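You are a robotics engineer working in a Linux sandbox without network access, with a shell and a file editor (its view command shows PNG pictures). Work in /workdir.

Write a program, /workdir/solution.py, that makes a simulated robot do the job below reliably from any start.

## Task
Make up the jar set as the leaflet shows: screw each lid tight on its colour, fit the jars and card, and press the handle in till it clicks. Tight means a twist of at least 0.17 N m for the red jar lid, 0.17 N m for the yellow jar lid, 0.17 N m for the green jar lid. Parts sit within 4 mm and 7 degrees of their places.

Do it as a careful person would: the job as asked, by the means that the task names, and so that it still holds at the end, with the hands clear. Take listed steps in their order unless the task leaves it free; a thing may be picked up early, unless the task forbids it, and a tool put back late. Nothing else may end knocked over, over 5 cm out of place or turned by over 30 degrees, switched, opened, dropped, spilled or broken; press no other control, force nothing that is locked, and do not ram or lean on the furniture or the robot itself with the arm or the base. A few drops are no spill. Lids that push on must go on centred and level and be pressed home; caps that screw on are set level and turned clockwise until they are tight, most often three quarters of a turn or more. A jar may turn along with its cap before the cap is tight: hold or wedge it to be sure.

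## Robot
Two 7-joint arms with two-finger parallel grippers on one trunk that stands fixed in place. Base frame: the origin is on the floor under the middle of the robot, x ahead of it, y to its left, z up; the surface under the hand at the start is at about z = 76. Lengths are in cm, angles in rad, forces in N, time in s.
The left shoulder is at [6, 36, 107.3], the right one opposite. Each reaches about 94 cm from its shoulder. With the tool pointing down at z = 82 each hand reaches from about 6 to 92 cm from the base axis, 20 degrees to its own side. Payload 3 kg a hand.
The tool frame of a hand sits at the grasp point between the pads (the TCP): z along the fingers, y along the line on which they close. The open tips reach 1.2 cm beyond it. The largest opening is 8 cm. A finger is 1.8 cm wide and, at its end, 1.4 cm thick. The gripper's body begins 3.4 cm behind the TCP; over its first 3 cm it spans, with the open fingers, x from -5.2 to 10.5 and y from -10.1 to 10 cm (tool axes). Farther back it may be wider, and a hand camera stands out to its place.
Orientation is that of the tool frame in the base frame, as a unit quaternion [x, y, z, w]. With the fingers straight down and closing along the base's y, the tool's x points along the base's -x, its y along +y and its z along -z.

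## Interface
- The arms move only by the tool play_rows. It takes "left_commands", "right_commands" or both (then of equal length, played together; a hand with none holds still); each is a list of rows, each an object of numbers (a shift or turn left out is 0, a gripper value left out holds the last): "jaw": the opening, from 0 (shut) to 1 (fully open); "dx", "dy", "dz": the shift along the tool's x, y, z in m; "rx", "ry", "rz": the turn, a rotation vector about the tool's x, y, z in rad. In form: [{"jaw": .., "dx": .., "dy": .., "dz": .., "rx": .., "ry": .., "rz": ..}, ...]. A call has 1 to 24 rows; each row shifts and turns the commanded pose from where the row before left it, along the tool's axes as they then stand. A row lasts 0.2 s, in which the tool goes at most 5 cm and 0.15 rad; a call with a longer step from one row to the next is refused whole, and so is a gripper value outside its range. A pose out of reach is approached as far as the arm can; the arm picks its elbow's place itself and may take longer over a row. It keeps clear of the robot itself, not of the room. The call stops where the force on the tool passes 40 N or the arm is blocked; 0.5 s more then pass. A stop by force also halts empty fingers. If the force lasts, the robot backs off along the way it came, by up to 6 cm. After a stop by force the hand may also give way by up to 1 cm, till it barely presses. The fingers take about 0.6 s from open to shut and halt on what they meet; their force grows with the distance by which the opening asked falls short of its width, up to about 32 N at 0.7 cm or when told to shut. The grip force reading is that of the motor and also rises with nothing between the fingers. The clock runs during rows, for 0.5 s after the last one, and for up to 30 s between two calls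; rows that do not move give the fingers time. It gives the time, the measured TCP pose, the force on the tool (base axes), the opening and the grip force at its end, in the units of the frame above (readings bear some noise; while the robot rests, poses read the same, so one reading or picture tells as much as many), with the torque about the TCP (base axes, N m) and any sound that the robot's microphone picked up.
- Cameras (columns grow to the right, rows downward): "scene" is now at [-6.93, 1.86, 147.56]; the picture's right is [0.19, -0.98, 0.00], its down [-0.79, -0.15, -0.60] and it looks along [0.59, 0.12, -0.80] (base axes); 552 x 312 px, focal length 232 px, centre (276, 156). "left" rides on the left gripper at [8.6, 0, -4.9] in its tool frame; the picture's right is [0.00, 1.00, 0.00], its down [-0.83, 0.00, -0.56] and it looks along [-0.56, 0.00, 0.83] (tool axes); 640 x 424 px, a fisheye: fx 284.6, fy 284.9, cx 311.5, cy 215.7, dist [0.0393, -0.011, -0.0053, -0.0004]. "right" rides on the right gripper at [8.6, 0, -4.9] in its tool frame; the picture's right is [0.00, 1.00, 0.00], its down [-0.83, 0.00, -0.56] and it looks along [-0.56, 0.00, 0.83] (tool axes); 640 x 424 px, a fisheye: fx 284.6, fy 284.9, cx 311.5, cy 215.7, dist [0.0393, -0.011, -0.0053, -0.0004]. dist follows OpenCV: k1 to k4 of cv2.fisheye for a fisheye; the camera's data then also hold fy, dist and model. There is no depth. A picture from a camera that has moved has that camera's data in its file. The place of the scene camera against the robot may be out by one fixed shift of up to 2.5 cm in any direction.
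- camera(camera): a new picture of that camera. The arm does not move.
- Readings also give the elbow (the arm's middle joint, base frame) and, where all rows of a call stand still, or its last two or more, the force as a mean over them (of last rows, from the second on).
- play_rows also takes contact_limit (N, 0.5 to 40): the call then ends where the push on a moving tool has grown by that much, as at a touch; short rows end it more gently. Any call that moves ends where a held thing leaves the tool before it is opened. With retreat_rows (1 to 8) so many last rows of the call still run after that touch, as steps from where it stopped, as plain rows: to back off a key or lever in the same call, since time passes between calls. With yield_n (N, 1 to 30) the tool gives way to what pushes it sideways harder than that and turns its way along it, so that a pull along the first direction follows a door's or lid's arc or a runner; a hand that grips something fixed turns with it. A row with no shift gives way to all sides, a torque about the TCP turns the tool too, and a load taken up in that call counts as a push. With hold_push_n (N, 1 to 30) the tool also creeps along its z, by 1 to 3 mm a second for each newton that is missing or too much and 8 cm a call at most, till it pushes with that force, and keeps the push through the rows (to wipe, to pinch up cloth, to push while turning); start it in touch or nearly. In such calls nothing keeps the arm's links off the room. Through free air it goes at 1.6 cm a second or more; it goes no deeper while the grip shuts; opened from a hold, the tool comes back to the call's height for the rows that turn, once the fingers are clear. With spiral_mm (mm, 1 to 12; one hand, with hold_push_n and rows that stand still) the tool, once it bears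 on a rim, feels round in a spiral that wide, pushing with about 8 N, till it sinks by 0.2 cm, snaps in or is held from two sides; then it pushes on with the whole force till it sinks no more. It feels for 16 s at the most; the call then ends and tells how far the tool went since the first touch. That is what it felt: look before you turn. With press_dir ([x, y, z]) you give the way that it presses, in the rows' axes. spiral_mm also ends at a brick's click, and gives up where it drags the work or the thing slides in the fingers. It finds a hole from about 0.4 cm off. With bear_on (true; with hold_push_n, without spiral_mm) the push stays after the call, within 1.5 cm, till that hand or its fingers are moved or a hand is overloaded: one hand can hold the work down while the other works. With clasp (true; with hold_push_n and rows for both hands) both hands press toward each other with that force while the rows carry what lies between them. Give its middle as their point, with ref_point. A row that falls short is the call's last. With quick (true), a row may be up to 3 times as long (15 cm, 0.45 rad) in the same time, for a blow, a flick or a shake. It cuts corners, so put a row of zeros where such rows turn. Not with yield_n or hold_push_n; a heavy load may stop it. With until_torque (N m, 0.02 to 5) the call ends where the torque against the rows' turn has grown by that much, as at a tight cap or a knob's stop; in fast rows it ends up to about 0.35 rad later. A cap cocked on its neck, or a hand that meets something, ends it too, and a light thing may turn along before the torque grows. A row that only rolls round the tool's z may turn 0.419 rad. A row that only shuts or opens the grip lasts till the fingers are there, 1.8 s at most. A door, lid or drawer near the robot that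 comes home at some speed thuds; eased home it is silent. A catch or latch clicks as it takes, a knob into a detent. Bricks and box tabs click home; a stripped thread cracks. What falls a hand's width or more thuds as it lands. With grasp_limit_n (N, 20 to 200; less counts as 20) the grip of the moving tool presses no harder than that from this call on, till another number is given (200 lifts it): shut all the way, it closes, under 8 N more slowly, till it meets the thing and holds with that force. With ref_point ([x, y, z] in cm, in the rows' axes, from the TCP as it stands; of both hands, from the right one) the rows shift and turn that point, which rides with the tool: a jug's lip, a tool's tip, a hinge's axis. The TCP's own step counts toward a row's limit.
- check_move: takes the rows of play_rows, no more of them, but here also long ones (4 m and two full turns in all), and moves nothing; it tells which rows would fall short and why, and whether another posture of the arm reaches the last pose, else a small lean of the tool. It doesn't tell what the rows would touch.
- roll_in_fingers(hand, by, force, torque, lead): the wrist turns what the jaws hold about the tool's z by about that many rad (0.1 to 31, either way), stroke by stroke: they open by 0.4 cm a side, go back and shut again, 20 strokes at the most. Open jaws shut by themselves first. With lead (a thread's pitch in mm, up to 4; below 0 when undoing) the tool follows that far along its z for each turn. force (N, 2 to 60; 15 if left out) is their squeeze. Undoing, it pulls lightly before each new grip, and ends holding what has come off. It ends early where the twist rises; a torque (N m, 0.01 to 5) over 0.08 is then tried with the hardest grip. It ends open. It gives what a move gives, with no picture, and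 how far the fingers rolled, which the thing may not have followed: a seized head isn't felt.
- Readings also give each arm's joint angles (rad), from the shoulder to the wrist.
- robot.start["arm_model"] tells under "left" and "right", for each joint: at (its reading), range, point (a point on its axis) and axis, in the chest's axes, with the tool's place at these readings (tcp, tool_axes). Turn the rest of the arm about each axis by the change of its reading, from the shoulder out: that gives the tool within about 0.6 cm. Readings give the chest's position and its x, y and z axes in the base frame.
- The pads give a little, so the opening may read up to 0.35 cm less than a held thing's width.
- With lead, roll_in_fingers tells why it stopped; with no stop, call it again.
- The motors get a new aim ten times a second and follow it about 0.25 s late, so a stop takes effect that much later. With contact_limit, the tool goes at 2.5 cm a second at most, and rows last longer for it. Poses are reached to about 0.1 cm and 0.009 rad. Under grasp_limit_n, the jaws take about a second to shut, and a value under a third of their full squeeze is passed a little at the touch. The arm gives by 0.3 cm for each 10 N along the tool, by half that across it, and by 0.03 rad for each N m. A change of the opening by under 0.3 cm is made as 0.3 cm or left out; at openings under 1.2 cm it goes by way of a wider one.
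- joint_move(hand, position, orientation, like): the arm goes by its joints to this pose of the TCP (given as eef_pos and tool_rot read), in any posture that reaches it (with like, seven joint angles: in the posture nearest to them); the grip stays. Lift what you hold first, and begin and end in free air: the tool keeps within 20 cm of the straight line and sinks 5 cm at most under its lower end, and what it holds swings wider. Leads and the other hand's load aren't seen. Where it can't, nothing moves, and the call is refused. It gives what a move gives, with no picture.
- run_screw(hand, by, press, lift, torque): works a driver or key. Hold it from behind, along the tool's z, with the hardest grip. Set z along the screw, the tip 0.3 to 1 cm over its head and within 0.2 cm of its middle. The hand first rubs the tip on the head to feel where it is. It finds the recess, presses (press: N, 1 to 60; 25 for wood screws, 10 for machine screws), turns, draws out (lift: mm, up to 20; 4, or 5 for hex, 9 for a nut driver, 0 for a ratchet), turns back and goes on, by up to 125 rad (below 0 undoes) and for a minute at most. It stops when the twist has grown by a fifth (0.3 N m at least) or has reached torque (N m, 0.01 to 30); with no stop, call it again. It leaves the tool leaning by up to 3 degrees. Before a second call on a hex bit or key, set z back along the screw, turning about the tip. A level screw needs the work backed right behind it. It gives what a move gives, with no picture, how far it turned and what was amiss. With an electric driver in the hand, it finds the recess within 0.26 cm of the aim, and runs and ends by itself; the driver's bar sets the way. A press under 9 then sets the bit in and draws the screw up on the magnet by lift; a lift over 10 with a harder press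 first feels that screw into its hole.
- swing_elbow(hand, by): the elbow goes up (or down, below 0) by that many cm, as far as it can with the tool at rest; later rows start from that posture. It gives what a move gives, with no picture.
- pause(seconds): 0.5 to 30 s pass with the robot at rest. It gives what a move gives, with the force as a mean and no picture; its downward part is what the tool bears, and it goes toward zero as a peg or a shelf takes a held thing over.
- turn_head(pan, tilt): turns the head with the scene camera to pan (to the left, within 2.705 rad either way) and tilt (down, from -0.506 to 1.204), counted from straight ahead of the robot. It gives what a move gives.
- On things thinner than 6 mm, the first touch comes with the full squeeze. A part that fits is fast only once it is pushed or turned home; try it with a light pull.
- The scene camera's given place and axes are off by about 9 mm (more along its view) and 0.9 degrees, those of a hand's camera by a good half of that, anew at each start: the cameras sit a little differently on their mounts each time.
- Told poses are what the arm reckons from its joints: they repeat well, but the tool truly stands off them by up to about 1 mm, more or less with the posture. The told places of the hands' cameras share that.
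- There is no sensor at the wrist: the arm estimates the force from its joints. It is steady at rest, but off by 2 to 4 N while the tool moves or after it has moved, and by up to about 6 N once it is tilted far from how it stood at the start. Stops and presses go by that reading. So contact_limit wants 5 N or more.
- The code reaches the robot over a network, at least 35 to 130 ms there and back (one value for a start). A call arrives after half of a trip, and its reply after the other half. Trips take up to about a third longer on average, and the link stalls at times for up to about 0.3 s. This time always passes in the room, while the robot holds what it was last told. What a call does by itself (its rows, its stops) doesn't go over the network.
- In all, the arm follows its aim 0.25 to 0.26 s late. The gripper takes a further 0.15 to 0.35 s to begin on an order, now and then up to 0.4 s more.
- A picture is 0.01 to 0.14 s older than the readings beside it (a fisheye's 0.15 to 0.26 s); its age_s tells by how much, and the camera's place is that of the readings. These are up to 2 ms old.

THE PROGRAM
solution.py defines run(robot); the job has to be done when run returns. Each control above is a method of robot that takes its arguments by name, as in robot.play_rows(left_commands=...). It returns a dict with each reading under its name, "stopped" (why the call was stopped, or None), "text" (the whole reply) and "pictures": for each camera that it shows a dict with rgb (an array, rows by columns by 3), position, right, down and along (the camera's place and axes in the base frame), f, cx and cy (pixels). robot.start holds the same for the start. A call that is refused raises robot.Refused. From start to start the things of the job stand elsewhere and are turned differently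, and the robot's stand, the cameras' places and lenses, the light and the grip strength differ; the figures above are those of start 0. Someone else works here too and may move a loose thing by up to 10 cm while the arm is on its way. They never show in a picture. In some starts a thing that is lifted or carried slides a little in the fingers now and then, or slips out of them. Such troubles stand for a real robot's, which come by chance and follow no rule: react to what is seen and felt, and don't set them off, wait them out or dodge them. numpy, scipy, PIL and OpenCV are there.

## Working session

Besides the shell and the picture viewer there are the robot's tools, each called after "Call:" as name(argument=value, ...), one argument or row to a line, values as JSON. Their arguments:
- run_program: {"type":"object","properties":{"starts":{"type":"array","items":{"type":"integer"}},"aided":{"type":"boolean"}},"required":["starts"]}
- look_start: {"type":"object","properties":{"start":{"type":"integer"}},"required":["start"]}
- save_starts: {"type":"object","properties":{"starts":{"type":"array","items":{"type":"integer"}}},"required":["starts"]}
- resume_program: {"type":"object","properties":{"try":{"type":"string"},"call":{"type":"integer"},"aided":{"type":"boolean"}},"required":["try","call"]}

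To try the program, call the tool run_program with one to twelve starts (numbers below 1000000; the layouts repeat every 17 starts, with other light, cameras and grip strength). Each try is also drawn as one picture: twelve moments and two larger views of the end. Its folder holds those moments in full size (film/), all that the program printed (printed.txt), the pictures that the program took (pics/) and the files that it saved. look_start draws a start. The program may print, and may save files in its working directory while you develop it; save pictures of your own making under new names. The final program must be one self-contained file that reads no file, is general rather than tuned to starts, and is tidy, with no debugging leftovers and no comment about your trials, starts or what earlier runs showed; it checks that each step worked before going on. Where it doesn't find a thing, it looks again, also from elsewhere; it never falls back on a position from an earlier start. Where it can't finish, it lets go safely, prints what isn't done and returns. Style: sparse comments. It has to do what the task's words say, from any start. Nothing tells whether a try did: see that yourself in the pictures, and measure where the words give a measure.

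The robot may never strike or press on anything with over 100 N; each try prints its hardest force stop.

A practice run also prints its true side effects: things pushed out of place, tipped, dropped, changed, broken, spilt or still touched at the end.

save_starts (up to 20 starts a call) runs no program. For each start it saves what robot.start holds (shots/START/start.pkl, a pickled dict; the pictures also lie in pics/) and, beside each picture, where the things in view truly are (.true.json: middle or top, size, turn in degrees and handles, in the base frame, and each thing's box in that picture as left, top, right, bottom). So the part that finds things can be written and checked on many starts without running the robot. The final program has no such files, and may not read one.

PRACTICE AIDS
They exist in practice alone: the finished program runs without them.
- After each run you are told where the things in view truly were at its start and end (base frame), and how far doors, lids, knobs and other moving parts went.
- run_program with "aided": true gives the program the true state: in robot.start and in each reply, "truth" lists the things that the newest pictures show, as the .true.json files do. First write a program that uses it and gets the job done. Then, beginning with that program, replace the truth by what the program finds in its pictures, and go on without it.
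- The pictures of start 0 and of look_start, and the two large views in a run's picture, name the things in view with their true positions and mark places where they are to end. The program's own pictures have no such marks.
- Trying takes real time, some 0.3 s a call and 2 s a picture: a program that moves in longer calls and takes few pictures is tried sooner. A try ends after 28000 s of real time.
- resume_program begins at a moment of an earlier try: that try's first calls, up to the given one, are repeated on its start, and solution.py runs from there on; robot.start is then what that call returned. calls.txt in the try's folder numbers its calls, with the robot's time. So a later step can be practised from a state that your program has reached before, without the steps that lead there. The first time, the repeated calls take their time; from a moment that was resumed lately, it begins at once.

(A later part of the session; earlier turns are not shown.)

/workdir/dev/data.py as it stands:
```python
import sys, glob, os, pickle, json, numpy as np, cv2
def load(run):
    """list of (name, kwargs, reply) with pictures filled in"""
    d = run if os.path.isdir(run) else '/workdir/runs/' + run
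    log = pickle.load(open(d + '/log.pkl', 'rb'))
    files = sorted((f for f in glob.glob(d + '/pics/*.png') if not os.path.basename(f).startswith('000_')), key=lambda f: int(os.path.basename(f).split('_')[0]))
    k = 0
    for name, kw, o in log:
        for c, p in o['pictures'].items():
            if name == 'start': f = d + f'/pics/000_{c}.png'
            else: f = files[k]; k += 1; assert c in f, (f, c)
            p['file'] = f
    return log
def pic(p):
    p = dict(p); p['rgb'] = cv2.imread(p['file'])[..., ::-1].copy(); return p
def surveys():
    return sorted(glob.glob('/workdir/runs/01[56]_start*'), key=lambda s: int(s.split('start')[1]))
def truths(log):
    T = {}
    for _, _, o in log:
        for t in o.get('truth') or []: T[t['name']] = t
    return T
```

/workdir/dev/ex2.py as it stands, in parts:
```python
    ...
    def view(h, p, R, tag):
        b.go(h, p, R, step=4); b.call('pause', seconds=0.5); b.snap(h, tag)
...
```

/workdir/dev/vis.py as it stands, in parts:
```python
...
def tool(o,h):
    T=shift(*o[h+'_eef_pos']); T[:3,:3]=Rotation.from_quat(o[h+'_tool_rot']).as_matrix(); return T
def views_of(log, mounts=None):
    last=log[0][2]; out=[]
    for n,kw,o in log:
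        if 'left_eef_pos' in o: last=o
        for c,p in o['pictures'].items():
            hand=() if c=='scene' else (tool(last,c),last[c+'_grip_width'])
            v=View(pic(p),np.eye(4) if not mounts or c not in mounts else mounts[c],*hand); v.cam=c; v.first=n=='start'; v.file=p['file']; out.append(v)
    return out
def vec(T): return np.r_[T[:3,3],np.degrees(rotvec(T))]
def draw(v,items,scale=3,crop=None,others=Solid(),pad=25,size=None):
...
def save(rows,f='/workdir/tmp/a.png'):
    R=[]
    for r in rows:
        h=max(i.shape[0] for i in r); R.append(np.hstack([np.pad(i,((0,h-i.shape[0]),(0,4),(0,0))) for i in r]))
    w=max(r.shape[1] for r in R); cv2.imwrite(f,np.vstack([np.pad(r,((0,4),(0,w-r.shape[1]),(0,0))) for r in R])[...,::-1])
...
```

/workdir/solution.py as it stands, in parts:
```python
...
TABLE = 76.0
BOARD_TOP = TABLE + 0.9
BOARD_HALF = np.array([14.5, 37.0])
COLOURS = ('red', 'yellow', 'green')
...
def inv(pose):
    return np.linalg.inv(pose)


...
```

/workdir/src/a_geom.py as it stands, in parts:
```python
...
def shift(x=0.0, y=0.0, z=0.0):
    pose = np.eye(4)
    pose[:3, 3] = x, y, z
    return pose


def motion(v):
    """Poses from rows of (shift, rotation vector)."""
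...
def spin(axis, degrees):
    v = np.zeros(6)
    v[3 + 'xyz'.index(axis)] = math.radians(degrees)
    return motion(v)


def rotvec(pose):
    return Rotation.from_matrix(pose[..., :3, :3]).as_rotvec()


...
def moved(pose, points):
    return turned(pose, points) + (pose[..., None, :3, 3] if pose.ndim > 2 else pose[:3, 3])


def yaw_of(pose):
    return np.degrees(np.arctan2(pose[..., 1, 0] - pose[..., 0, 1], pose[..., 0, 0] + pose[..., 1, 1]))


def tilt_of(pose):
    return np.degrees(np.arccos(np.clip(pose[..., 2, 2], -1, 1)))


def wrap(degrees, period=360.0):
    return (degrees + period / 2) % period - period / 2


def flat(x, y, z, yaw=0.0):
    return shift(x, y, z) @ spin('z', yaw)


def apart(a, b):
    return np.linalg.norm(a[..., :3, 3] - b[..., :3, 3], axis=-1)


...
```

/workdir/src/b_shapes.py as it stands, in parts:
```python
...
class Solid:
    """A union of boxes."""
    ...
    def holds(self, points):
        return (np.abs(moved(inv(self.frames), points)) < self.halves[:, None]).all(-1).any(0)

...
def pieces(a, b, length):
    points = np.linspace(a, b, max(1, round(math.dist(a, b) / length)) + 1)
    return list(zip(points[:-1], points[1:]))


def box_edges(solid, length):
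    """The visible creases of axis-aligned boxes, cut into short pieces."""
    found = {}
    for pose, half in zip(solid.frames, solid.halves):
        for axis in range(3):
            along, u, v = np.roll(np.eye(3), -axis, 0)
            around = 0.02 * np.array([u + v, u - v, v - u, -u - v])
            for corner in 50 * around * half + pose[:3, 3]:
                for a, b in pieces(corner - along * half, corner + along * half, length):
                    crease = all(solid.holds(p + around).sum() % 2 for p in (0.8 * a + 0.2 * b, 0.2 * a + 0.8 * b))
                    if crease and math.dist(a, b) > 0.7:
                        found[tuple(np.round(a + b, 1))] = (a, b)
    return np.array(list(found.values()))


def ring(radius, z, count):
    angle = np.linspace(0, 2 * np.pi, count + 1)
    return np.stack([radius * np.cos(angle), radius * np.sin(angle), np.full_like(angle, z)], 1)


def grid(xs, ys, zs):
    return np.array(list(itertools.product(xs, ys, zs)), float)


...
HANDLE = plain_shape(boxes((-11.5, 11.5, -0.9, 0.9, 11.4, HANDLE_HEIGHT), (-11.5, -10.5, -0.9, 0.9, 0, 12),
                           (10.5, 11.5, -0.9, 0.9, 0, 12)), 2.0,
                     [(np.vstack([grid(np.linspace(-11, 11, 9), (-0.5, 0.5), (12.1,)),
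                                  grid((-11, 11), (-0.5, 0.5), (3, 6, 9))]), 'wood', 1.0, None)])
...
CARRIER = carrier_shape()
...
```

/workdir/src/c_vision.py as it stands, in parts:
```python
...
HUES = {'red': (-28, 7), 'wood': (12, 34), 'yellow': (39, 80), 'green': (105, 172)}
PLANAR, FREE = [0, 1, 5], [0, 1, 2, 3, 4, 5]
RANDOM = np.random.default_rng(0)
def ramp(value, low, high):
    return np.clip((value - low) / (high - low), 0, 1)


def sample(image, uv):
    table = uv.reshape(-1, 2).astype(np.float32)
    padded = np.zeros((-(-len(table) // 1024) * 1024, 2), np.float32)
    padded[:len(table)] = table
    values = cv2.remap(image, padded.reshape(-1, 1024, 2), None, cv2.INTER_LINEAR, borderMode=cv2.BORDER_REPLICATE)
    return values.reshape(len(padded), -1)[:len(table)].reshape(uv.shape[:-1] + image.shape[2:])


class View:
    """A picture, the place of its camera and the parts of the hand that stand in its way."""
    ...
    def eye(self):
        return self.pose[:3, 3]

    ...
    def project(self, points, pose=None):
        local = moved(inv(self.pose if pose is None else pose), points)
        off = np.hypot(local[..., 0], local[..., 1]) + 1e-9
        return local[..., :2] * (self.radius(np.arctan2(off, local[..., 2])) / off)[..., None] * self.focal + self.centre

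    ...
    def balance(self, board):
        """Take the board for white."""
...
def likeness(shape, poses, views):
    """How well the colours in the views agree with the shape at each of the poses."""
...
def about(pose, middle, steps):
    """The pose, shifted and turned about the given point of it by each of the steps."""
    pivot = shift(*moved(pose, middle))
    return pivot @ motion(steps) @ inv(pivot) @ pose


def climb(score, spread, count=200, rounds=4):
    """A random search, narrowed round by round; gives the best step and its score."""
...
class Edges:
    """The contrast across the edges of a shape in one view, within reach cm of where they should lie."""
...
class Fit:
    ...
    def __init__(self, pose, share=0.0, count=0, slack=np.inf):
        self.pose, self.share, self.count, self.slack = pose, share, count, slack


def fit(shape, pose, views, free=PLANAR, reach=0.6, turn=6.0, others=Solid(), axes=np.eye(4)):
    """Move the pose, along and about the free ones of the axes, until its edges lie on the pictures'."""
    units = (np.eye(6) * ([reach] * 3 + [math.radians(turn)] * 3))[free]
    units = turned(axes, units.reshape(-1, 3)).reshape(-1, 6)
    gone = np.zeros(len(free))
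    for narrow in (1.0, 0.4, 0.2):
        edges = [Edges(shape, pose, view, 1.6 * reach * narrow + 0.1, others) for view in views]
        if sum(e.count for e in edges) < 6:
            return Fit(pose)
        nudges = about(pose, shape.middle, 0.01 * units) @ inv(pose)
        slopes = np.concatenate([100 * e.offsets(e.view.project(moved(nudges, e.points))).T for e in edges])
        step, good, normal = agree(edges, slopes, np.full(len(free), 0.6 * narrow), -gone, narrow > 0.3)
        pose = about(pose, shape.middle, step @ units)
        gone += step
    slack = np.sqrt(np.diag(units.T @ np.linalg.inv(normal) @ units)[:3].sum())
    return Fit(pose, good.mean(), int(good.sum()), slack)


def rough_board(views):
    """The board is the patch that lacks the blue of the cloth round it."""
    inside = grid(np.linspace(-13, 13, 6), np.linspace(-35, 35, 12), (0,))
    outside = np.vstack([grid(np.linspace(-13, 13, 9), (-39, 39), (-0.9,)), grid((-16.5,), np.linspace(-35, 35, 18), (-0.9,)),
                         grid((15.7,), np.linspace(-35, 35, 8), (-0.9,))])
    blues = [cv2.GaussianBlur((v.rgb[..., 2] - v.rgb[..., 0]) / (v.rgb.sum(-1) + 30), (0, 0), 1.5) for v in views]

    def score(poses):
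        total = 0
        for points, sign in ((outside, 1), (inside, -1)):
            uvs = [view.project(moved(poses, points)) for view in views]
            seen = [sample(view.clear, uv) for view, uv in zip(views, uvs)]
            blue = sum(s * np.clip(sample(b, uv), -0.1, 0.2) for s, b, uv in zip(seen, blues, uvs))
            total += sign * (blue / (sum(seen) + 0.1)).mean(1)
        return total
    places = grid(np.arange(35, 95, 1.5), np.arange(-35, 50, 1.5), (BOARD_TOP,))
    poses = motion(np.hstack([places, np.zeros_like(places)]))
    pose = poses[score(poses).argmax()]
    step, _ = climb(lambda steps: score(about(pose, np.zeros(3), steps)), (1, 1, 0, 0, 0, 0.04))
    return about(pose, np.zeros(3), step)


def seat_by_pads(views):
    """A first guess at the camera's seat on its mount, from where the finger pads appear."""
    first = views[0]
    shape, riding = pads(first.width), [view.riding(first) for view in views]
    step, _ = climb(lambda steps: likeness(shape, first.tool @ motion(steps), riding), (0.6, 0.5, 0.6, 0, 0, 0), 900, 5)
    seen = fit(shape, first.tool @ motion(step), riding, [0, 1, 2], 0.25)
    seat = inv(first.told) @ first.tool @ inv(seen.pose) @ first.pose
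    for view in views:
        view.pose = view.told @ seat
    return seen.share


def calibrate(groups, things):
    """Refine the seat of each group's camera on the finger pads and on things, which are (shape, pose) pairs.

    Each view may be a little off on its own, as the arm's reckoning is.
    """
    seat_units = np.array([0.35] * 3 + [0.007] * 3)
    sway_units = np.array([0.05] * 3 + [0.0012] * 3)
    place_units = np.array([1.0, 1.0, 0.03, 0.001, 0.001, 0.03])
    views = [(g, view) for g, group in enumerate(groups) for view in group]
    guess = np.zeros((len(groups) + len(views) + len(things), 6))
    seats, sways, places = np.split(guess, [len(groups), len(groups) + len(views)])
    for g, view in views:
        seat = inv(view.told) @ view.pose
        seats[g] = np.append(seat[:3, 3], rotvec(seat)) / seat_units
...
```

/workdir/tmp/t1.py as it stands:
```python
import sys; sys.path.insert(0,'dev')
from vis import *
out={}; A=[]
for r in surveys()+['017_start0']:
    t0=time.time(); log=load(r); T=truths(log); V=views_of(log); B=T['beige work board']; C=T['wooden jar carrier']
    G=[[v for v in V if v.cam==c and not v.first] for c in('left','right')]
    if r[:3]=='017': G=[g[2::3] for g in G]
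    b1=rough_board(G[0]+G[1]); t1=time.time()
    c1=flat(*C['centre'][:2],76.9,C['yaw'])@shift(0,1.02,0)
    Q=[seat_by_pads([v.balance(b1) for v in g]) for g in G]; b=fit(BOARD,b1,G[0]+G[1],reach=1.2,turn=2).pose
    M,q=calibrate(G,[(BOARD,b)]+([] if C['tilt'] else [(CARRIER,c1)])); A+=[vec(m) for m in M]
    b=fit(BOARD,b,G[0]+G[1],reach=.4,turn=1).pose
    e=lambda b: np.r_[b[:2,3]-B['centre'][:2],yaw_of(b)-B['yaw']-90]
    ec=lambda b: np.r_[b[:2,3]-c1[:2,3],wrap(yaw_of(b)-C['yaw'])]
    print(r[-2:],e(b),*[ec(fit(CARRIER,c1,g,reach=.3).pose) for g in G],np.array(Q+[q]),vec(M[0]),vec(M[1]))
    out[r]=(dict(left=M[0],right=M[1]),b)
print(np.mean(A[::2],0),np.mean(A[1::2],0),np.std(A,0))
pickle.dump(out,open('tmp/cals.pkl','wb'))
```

View /workdir/tmp/a.png

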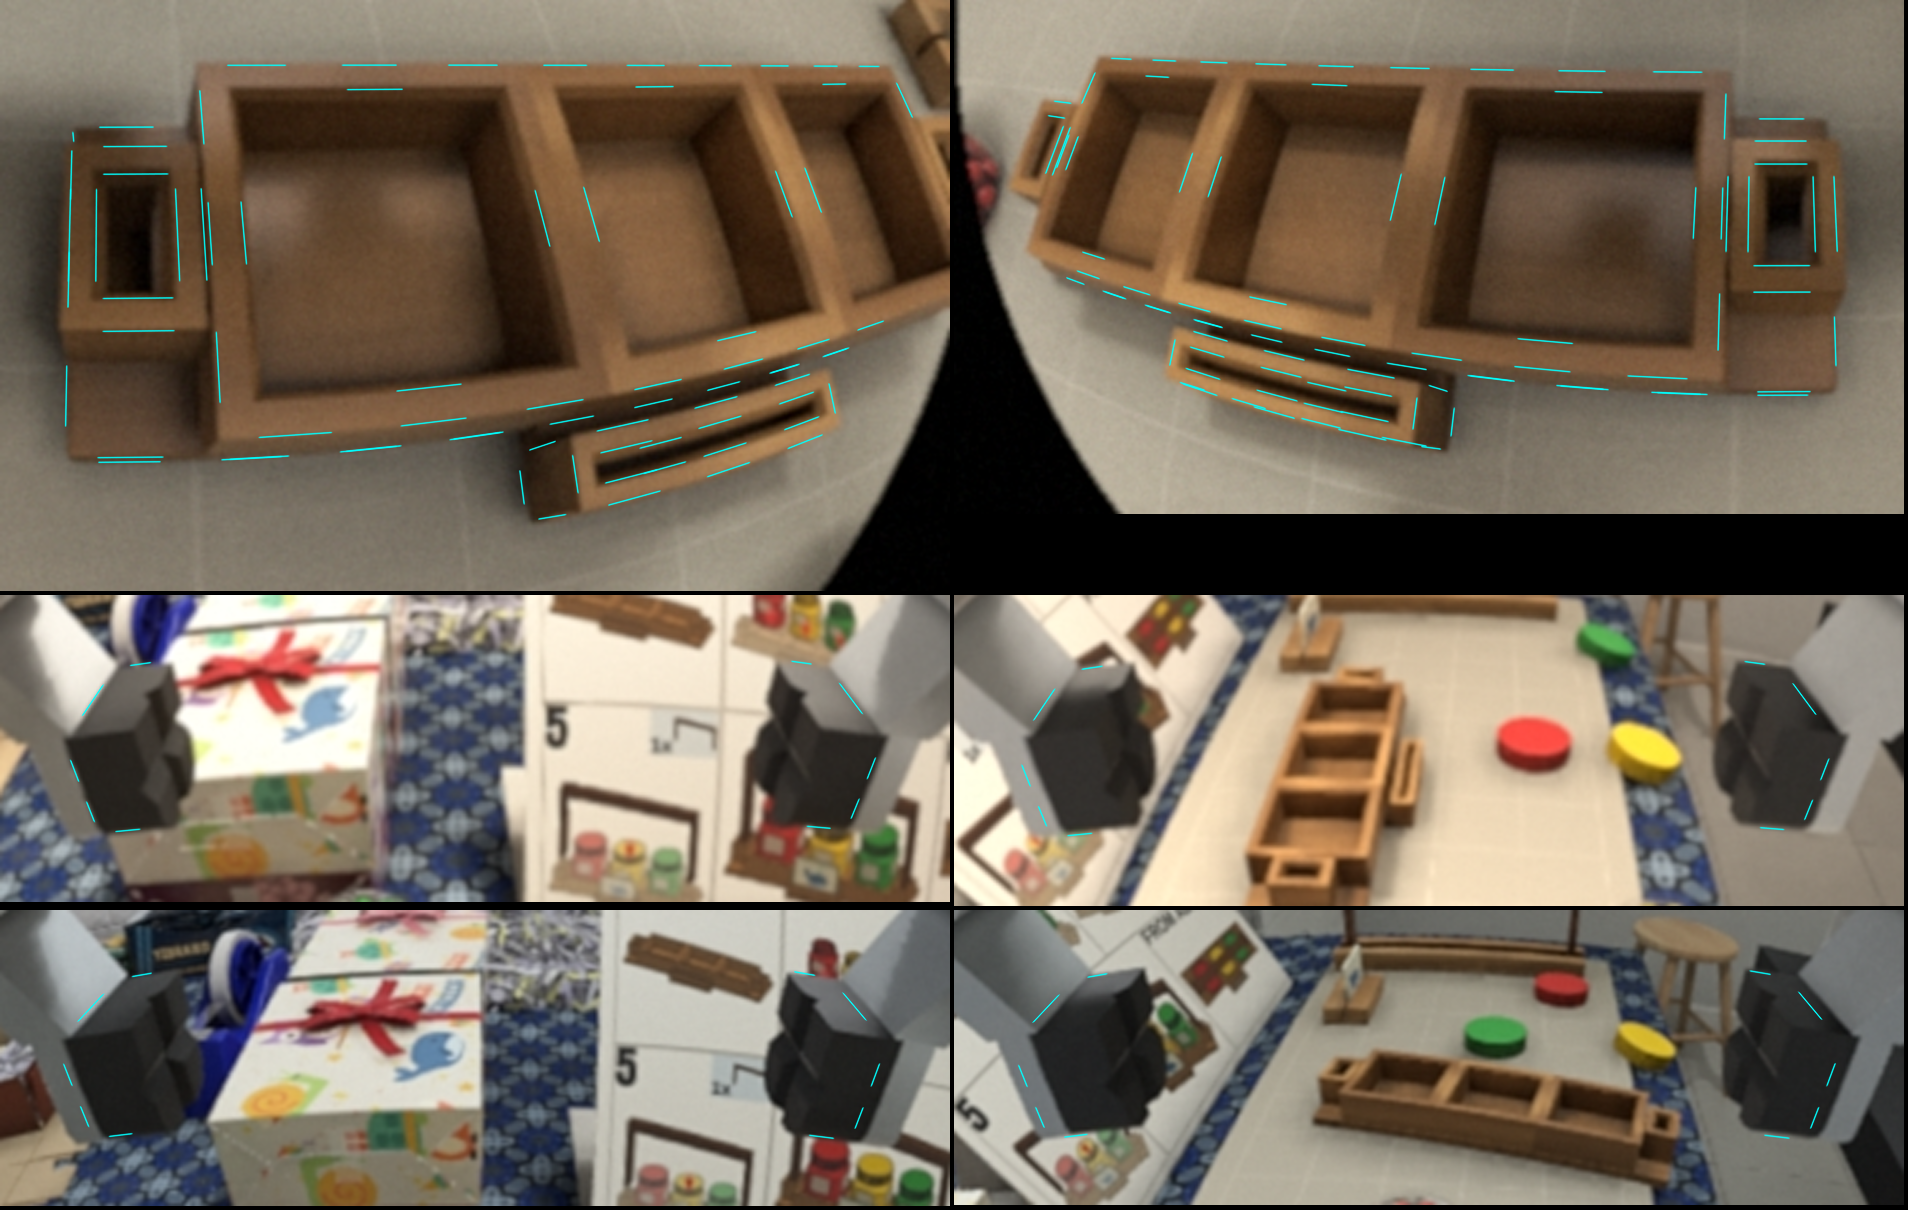

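```bash
cd /workdir; python3 - <<'E'
s=open('src/b_shapes.py').read()
i=s.index('def box_edges('); j=s.index('def ring(')
s=s[:i]+'''def box_edges(solid, length):
    """The creases of a union of axis-aligned boxes, cut into short pieces."""
    found = {}
    for pose, half in zip(solid.frames, solid.halves):
        for axis in range(3):
            along, u, v = np.roll(np.eye(3), -axis, 0)
            around = np.array([u + v, u - v, v - u, -u - v])
            for corner in around * half + pose[:3, 3]:
                line = corner + np.arange(0.05 - half[axis], half[axis], 0.1)[:, None] * along
                crease = sum(solid.holds(line + 0.02 * way) for way in around) % 2
                for start, end in np.flatnonzero(np.diff(crease, prepend=0, append=0)).reshape(-1, 2):
                    if end - start > 6:
                        found.update({tuple(np.round(a + b, 1)): (a, b) for a, b in pieces(line[start], line[end - 1], length)})
    return np.array(list(found.values()))


'''+s[j:]
open('src/b_shapes.py','w').write(s)
s=open('src/c_vision.py').read()
s=s.replace("""    step, _ = climb(lambda steps: likeness(shape, first.tool @ motion(steps), riding), (0.6, 0.5, 0.6, 0, 0, 0), 900, 5)
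    seen = fit(shape, first.tool @ motion(step), riding, [0, 1, 2], 0.25)
""","""    held = inv(first.pose) @ first.tool
    step, _ = climb(lambda steps: likeness(shape, first.pose @ motion(steps) @ held, riding), (0.5, 0.5, 1.2, 0, 0, 0), 1500, 5)
    seen = fit(shape, first.pose @ motion(step) @ held, riding, [0, 1, 2], 0.25)
""").replace("seat_units = np.array([0.35] * 3 + [0.007] * 3)","seat_units = np.array([0.35, 0.35, 0.7, 0.007, 0.007, 0.007])")
open('src/c_vision.py','w').write(s)
s=open('dev/vis.py').read()
s=s.replace("""hand=() if c=='scene' else (tool(last,c),last[c+'_grip_width'])""","""hand=() if c=='scene' else (told(p)@inv(told(log[0][2]['pictures'][c]))@tool(log[0][2],c),last[c+'_grip_width'])""")
s=s.replace("def views_of","""def told(p):
    T=shift(*p['position']); T[:3,:3]=Rotation.from_matrix(np.stack([p[k] for k in ('right','down','along')],1)).as_matrix(); return T
def views_of""")
open('dev/vis.py','w').write(s)
E
python3 tmp/t1.py; cat > tmp/t3.py <<'E'
import sys; sys.path.insert(0,'dev')
from vis import *
print(len(CARRIER.edges),len(HANDLE.edges))
for r in surveys()[:6]:
    o=load(r)[0][2]; print(*[vec(inv(tool(o,c))@told(o['pictures'][c])) for c in('left','right')],[o['pictures']['left'][k] for k in('f','fy','cx','cy')])
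E
python3 tmp/t3.py
```

```text
t0 [ 0.04  0.06 -0.06] [ 0.02  0.01 -0.28] [ 0.04  0.01 -0.02] [0.88 0.88 0.87] [ 0.39 -0.13 -0.41 -0.56  0.17 -0.08] [-0.19 -0.08  0.28 -0.24 -0.24 -0.36]
t1 [ 0.11  0.08 -0.18] [0.13 0.15 0.43] [0.1  0.14 0.37] [1.   0.97 0.87] [-0.2  -0.17 -0.53  0.09  0.15 -0.13] [ 0.05 -0.28  0.25 -0.19  0.42 -0.08]
t2 [ 0.01 -0.07  0.01] [-0.18 -0.06 -0.09] [-0.09 -0.05 -0.12] [0.68 0.97 0.78] [0.31 0.07 0.03 0.08 0.47 0.47] [ 0.2   0.3  -0.04  0.08  0.46  0.1 ]
t3 [ 0.02 -0.08 -0.4 ] [0.04 0.08 0.58] [0.05 0.17 0.42] [0.93 0.95 0.85] [ 0.02  0.01 -0.01 -0.    0.07 -0.12] [-0.55  0.09  0.71 -0.53 -0.4  -0.03]
t4 [ 0.09 -0.15  0.11] [-0.12  0.01 -0.11] [-0.03  0.09  0.22] [0.93 0.97 0.88] [ 0.01  0.04  0.22 -0.15  0.02 -0.12] [-0.15 -0.15 -0.45  0.47 -0.21  0.19]
t5 [ 0.1  -0.01  0.04] [ 0.07 -0.06  0.34] [ 0.13 -0.09  0.06] [0.78 0.97 0.88] [-0.19  0.5  -0.55  0.2  -0.43 -0.39] [ 0.16 -0.19  0.08 -0.48  0.44  0.14]
t6 [ 0.09 -0.19  0.24] [ 0.01 -0.26  0.76] [ 0.15 -0.1   0.74] [0.88 0.88 0.79] [-0.14 -0.23  1.07  0.32  0.36 -0.58] [ 0.05  0.37  0.01  0.19 -1.11  0.09]
t7 [-0.08  0.03 -0.  ] [0.02 0.07 0.2 ] [0.08 0.04 0.26] [0.9  0.97 0.84] [-0.22 -0.17 -0.15  0.51 -0.27  0.26] [ 0.53  0.52 -0.33 -0.28  0.51  0.03]
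t8 [ 0.08  0.02 -0.11] [-0.01  0.06 -0.01] [-0.05 -0.01 -0.13] [0.93 0.97 0.88] [ 0.16  0.04  0.18 -0.09  0.1   0.41] [-0.34 -0.64 -0.78 -0.04  0.19 -0.1 ]
t9 [0.01 0.04 0.52] [-0.02 -0.02  0.34] [-0.09  0.11  0.52] [0.95 0.75 0.9 ] [-0.18 -0.36 -0.49  0.38  0.35 -0.47] [ 0.08  0.47  0.65  0.11 -0.31 -0.53]
10 [-0.02 -0.13 -0.18] [-0.   -0.01 -0.06] [-0.03 -0.22  0.31] [0.9  0.97 0.85] [ 0.12 -0.09  0.11  0.1   0.38 -0.06] [-0.29  0.62  0.03 -0.42 -0.42  0.26]
11 [ 0.11  0.15 -0.13] [ 0.02  0.15 -0.46] [ 0.17 -0.03 -0.35] [0.88 1.   0.77] [ 0.41 -0.65 -0.19 -0.61  0.07 -0.15] [-0.47  0.12  0.04 -0.29  0.34  0.22]
12 [-0.04 -0.02 -0.22] [-0.14  0.03 -0.48] [-0.17 -0.03 -0.09] [0.9  0.97 0.89] [ 0.26 -0.22 -0.22 -0.    0.54 -0.  ] [ 0.01  0.14 -0.37 -0.27  0.04  0.02]
13 [ 0.06 -0.08 -0.07] [-0.07 -0.02 -0.25] [-0.06 -0.04 -0.02] [0.93 1.   0.88] [-0.58 -0.05 -1.84 -0.2  -0.09  0.19] [-0.86  0.09  1.11 -0.19 -0.15  0.07]
14 [ 0.    0.01 -0.05] [-0.17  0.1  -2.46] [ 0.23 -0.03 -0.46] [0.93 0.82 0.87] [-0.03  0.15 -1.98  0.25  0.09 -0.34] [ 0.11  0.01  0.98 -0.44 -0.27 -0.36]
t0 [ 0.02  0.09 -0.03] [ 0.07  0.01 -0.16] [0.01 0.02 0.01] [0.9  0.88 0.86] [ 0.37 -0.13 -0.41 -0.54  0.29 -0.14] [-0.19 -0.09  0.28 -0.26 -0.19 -0.37]
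[ 0.03 -0.09 -0.32 -0.01  0.14 -0.08] [-0.12  0.08  0.15 -0.17 -0.06 -0.04] [0.31 0.29 0.66 0.3  0.36 0.26]
164 104
[  8.5    0.04  -4.95 -26.8  -26.74  87.11] [  8.56  -0.04  -4.82 -26.82 -26.83  87.14] [284.6, 284.9, 311.5, 215.7]
[  8.54   0.07  -4.93 -26.84 -26.88  87.21] [  8.58  -0.01  -4.81 -26.86 -26.81  87.12] [284.6, 284.9, 311.5, 215.7]
[  8.69   0.04  -4.93 -26.87 -26.84  87.12] [  8.64  -0.03  -4.8  -26.87 -26.76  87.03] [284.6, 284.9, 311.5, 215.7]
[  8.65   0.03  -4.9  -26.81 -26.77  86.97] [  8.59   0.02  -4.81 -26.85 -26.75  86.98] [284.6, 284.9, 311.5, 215.7]
[  8.66   0.11  -4.95 -26.76 -26.76  87.11] [  8.62   0.03  -4.83 -26.8  -26.69  87.11] [284.6, 284.9, 311.5, 215.7]
[  8.51   0.05  -4.96 -26.81 -26.72  87.  ] [  8.61  -0.    -4.81 -26.77 -26.78  86.98] [284.6, 284.9, 311.5, 215.7]
```

```bash
cd /workdir; cat > tmp/t3.py <<'E'
import sys; sys.path.insert(0,'dev')
from vis import *
log=load('017_start0'); last=log[0][2]; k=0
for n,kw,o in log:
    if 'left_eef_pos' in o: last=o
    if n=='camera' and kw['camera']!='scene':
        c=kw['camera']; k+=1
        if k%3==1: continue
        T=tool(last,c); v=View(pic(o['pictures'][c]),np.eye(4),T,last[c+'_grip_width']).balance(flat(50.3,7.9,76.9)); 
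        rel=inv(T)@v.told; q=seat_by_pads([v]); print(c,vec(rel),(inv(T)@v.pose)[:3,3],last[c+'_grip_width'],q)
E
python3 tmp/t3.py
```

```text
left [  8.5   -0.07  -4.94 -26.86 -26.71  87.13] [ 8.79  0.47 -5.3 ] 8.01 1.0
left [  8.5   -0.07  -4.94 -26.86 -26.72  87.13] [ 8.8   0.47 -5.31] 8.01 1.0
left [  8.5    0.09  -4.97 -26.79 -26.78  87.09] [ 8.8   0.48 -5.3 ] 8.01 0.9
left [  8.5    0.09  -4.96 -26.79 -26.79  87.08] [ 8.8   0.48 -5.29] 8.01 0.9
left [  8.67   0.09  -4.93 -26.78 -26.74  87.16] [ 8.79  0.49 -5.29] 8.01 0.9
left [  8.67   0.09  -4.93 -26.78 -26.75  87.16] [ 8.79  0.48 -5.29] 8.01 0.9
left [  8.71  -0.    -4.94 -26.77 -26.87  87.2 ] [ 8.8   0.5  -5.29] 8.01 0.8
left [  8.71  -0.    -4.94 -26.77 -26.87  87.19] [ 8.8   0.5  -5.29] 8.01 0.8
right [  8.59   0.02  -4.8  -26.74 -26.82  87.13] [ 8.46 -0.23 -4.59] 8.01 1.0
right [  8.59   0.02  -4.8  -26.74 -26.82  87.12] [ 8.46 -0.23 -4.59] 8.01 1.0
right [  8.59   0.01  -4.79 -26.84 -26.8   87.1 ] [ 8.46 -0.24 -4.58] 8.01 0.9
right [  8.59   0.01  -4.79 -26.84 -26.8   87.1 ] [ 8.46 -0.24 -4.58] 8.01 0.9
right [  8.58  -0.01  -4.83 -26.8  -26.78  87.07] [ 8.46 -0.25 -4.59] 8.01 0.9
right [  8.58  -0.01  -4.83 -26.81 -26.79  87.07] [ 8.46 -0.25 -4.6 ] 8.01 0.9
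right [  8.58  -0.    -4.79 -26.81 -26.87  87.16] [ 8.46 -0.22 -4.6 ] 8.01 0.9
right [  8.58  -0.01  -4.79 -26.82 -26.88  87.16] [ 8.46 -0.22 -4.6 ] 8.01 0.8
```

```bash
cd /workdir; python3 - <<'E'
s=open('src/c_vision.py').read()
i=s.index('def rough_board(')
s=s[:i]+'''def ground(board, points):
    """The height of what a small thing rests on at these places."""
    beyond = (np.abs(moved(inv(board), points)[..., :2]) - BOARD_HALF).max(-1)
    return BOARD_TOP - 0.9 * ramp(beyond, 0, 4)


def settle(shape, pose, views, board, others=Solid(), reach=0.6, turn=8.0):
    """Fit a thing that stands somewhere: level on the board or the cloth if it nearly is, else as it leans."""
    seen = fit(shape, pose, views, FREE, reach, turn, others)
    up = seen.pose[2, :3]
    axis = np.eye(3)[np.abs(up).argmax()] * np.sign(up[np.abs(up).argmax()])
    lean = np.cross(seen.pose[:3, :3] @ axis, (0, 0, 1))
    if np.linalg.norm(lean) > 0.1:
        return seen
    level = about(seen.pose, shape.middle, np.append(np.zeros(3), lean))
    foot = moved(level, shape.middle)[2] - np.abs(axis) @ shape.bulk.halves[0]
    floor = min((TABLE, BOARD_TOP), key=lambda z: abs(z - foot))
    if abs(floor - foot) > 0.45:
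        return seen
    resting = fit(shape, shift(z=floor - foot) @ level, views, STANDING, 0.25, 3, others)
    return resting if resting.count >= 0.85 * seen.count else seen


def find(shape, views, board, spots, attitudes, others=Solid()):
    """The best match for the shape, resting in one of the attitudes near one of the spots, or None."""
    spots = np.column_stack([spots[:, :2], ground(board, spots)])
    points, colour = shape.probes[0][:2]
    core = spots + (0, 0, np.median(moved(attitudes[0], points)[:, 2]))
    uvs = [view.project(core) for view in views]
    votes = sum(sample(view.colour(colour), uv) for view, uv in zip(views, uvs))
    votes /= sum(sample(view.clear, uv) for view, uv in zip(views, uvs)) + 0.3
    spots = spots[np.argsort(-votes)[:min(np.sum(votes > 0.25), 9000 // len(attitudes), 400)]]
    poses = (motion(np.hstack([spots, np.zeros_like(spots)]))[:, None] @ attitudes).reshape(-1, 4, 4)
    if not len(poses):
        return None
    scores, best = likeness(shape, poses, views), None
    for _ in range(4):
        pose = poses[scores.argmax()]
        if scores.max() < 0.2 or best and scores.max() < 0.6 * best.looks:
            break
        turn = np.abs(rotvec(inv(pose) @ poses)).max(1)
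        scores[(apart(poses, pose) < 3) & (turn < 0.5)] = 0
        step, _ = climb(lambda steps: likeness(shape, about(pose, shape.middle, steps), views)
                        - 0.3 * np.sum(steps[:, 3:5] ** 2, 1), (0.5, 0.5, 0.15, 0.06, 0.06, 0.08))
        seen = settle(shape, about(pose, shape.middle, step), views, board, others)
        seen.looks = likeness(shape, seen.pose[None], views)[0]
        if seen.sure() and seen.looks > 0.35 and (not best or seen.looks * seen.share > best.looks * best.share):
            best = seen
    return best


def attitudes(period, step, pose=np.eye(4)):
    return np.array([spin('z', yaw) @ pose for yaw in np.arange(0, period, step)])


'''+s[i:]
s=s.replace("PLANAR, FREE = [0, 1, 5], [0, 1, 2, 3, 4, 5]","PLANAR, STANDING, FREE = (1, 1, 0, 0, 0, 1), (1, 1, 0.3, 0, 0, 1), (1, 1, 1, 1, 1, 1)")
s=s.replace("""    units = (np.eye(6) * ([reach] * 3 + [math.radians(turn)] * 3))[free]
""","""    units = np.diag(np.multiply(free, [reach] * 3 + [math.radians(turn)] * 3))[np.nonzero(free)]
""").replace("gone = np.zeros(len(free))","gone = np.zeros(len(units))").replace("np.full(len(free), 0.6 * narrow)","np.full(len(units), 0.6 * narrow)").replace("riding, [0, 1, 2], 0.25)","riding, (1, 1, 1, 0, 0, 0), 0.25)")
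s=s.replace("""        self.pose, self.share, self.count, self.slack = pose, share, count, slack
""","""        self.pose, self.share, self.count, self.slack, self.looks = pose, share, count, slack, 0.0

    def sure(self):
        return self.share > 0.55 and self.count >= 8
""")
open('src/c_vision.py','w').write(s)
E
cat >> dev/vis.py <<'E'
NAMES={'carrier':'wooden jar carrier','card':'whale card','handle':'carrying handle','block':'slotted block',**{c+' jar':c+' sweet jar' for c in COLOURS},**{c+' lid':c+' jar lid' for c in COLOURS}}
def error(name,pose,T):
    t=T[NAMES[name]]; mid={'carrier':(0,-0.91,1.5),'card':(0,0,2.3),'handle':(0,0,6.4),'block':(0,0,.85)}.get(name,(0,0,3.65) if 'jar' in name else (0,0,.8))
    d=moved(pose,np.array(mid,float))-t['centre']; per=90 if 'jar' in name else 360 if name=='carrier' else 180
    return np.r_[d,0 if 'lid' in name else wrap(yaw_of(pose)-t['yaw'],per),tilt_of(pose)-t['tilt']]
E
cat > tmp/t4.py <<'E'
import sys; sys.path.insert(0,'dev')
from vis import *
CAL=pickle.load(open('tmp/cals.pkl','rb')); E={}; OUT={}
for r in surveys():
    log=load(r); T=truths(log); M,b=CAL[r]; V=[v.balance(b) for v in views_of(log,M) if not v.first and v.cam!='scene']
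    spots=moved(b,grid(np.arange(-22,16),np.arange(-44,55),(0,))); t0=time.time()
    jobs=[('carrier',CARRIER,attitudes(360,10)),('handle',HANDLE,attitudes(180,10)),('block',BLOCK,attitudes(180,15))]
    jobs+=[(c+' jar',JARS[c],np.concatenate([attitudes(90,10),attitudes(360,15,shift(z=JAR_HALF)@spin('x',90)@shift(z=-3.65))])) for c in COLOURS]+[(c+' lid',LIDS[c],attitudes(1,1)) for c in COLOURS]
    others=Solid(); OUT[r]={}
    for n,s,a in jobs:
        F=find(s,V,b,spots if n!='block' else spots[np.hypot(*(spots-moved(b,np.array([9.5,-21,0])))[:,:2].T)<8],a,others)
        if not F: print(r[-2:],n,'NOT FOUND'); continue
        e=error(n,F.pose,T); E.setdefault(n.split()[-1],[]).append(np.r_[e,F.share,F.looks,F.count]); others+=s.bulk.at(F.pose); OUT[r][n]=F.pose
        if np.abs(e[:3]).max()>.3 or abs(e[3])>2 or abs(e[4])>2.5: print(r[-2:],n,e,'%.2f %.2f'%(F.share,F.looks),F.count,T[NAMES[n]]['tilt'])
print('time',time.time()-t0)
for k,a in E.items(): a=np.array(a); print(k,'med',np.median(a,0),'mad',np.median(np.abs(a[:,:5]),0),'min',a[:,5:].min(0))
pickle.dump(OUT,open('tmp/found.pkl','wb'))
E
python3 tmp/t4.py
```

```text
t0 handle NOT FOUND
t1 red jar [ 0.33  0.22 -0.07  0.55  0.  ] 0.69 0.87 73 0
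t1 green jar [ 0.32 -0.03 -0.01 -0.89  0.  ] 0.69 0.91 52 0
t2 handle NOT FOUND
t2 block NOT FOUND
t2 red jar [-0.11  0.01  0.11  3.35  0.  ] 0.72 0.83 86 0
t2 green jar [-0.14  0.09  0.12  2.21  0.  ] 0.68 0.81 59 0
t2 green lid [-0.    0.07  0.15  0.   -2.7 ] 0.67 0.87 105 17
t3 handle NOT FOUND
t4 block [ 0.56 -0.89 -0.38 45.62  9.04] 0.56 0.37 122 0
t6 handle [ 0.41 -0.26 -0.21  1.18  1.47] 0.57 0.92 133 0
t6 yellow jar [-0.08 -0.11  0.08 -2.82  0.  ] 0.64 0.92 63 0
t9 handle [ 0.09 -0.43 -0.32  3.04  1.91] 0.59 0.86 134 0
time 3.875300884246826
carrier med [  0.05   0.03   0.02   0.02   0.     0.63   0.95 529.  ] mad [0.05 0.04 0.04 0.24 0.  ] min [  0.56   0.9  465.  ]
block med [  0.08  -0.03   0.06  -0.05   0.     0.7    0.61 149.  ] mad [0.08 0.07 0.06 0.12 0.  ] min [  0.56   0.37 122.  ]
jar med [ 0.04  0.06  0.05  0.48  0.    0.74  0.9  71.  ] mad [0.08 0.07 0.07 0.69 0.  ] min [ 0.58  0.75 48.  ]
lid med [  0.03   0.02   0.03   0.     0.     0.78   0.86 141.  ] mad [0.06 0.04 0.04 0.   0.  ] min [  0.63   0.8  103.  ]
handle med [ -0.    -0.06  -0.04   0.2    0.49   0.61   0.94 144.5 ] mad [0.09 0.06 0.09 0.23 0.49] min [  0.56   0.86 122.  ]
```

```bash
cd /workdir; cat > dev/old.py <<'E'
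from vis import *
CAL=pickle.load(open('/workdir/tmp/cals.pkl','rb')); M0=CAL['017_start0'][0]; B0=flat(50.3,7.9,76.9)
def snaps(run):
    out=[]
    for i,s in enumerate(pickle.load(open(f'/workdir/runs/{run}_start0/snaps.pkl','rb'))):
        if s['cam']=='scene': continue
        v=View(s,M0[s['cam']],tool(s['state'],s['cam']),s['state'][s['cam']+'_grip_width']).balance(B0); v.cam=s['cam']; v.tag=s['tag']; v.truth={t['name']:t for t in s['truth'] or []}
        v.file='/tmp/s%s_%d.png'%(run,i); cv2.imwrite(v.file,s['rgb'][...,::-1]); out.append(v)
    return out
E
cat > tmp/t2.py <<'E'
import sys; sys.path.insert(0,'dev')
from old import *
V=snaps('004'); H=flat(51.3,-24.6,77.4); K=flat(59.8,-13.1,76.9,-90); C=K@shift(z=.5)
print([(i,sum(Edges(HANDLE,H,v,.2,Solid()).count for _ in[0]),Edges(CARD,C,v,.2,Solid()).count) for i,v in enumerate(V) if i>17])
r1=[draw(V[i],[(HANDLE,H)],crop=True,size=900) for i in (24,29)]
r2=[draw(V[i],[(BLOCK,K),(CARD,C)],crop=True,size=460,pad=10) for i in (22,26,29,30)]
W=snaps('013'); print([v.tag for v in W])
r3=[draw(v,[],scale=0.72) for v in W[:4]]; r4=[draw(v,[],scale=0.72) for v in W[4:8]]
save([r1,r2,r3,r4])
E
python3 tmp/t2.py
```

```text
[(18, 47, 39), (19, 14, 45), (20, 59, 39), (21, 57, 39), (22, 58, 39), (23, 53, 39), (24, 50, 39), (25, 47, 39), (26, 15, 39), (27, 56, 39), (28, 65, 37), (29, 57, 39), (30, 35, 45), (31, 17, 39), (32, 39, 39)]
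['card', 'cardheld', 'hover', 'in', 'out', 'handle', 'handleheld', 'lifted', 'hover', 'in', 'end']
```

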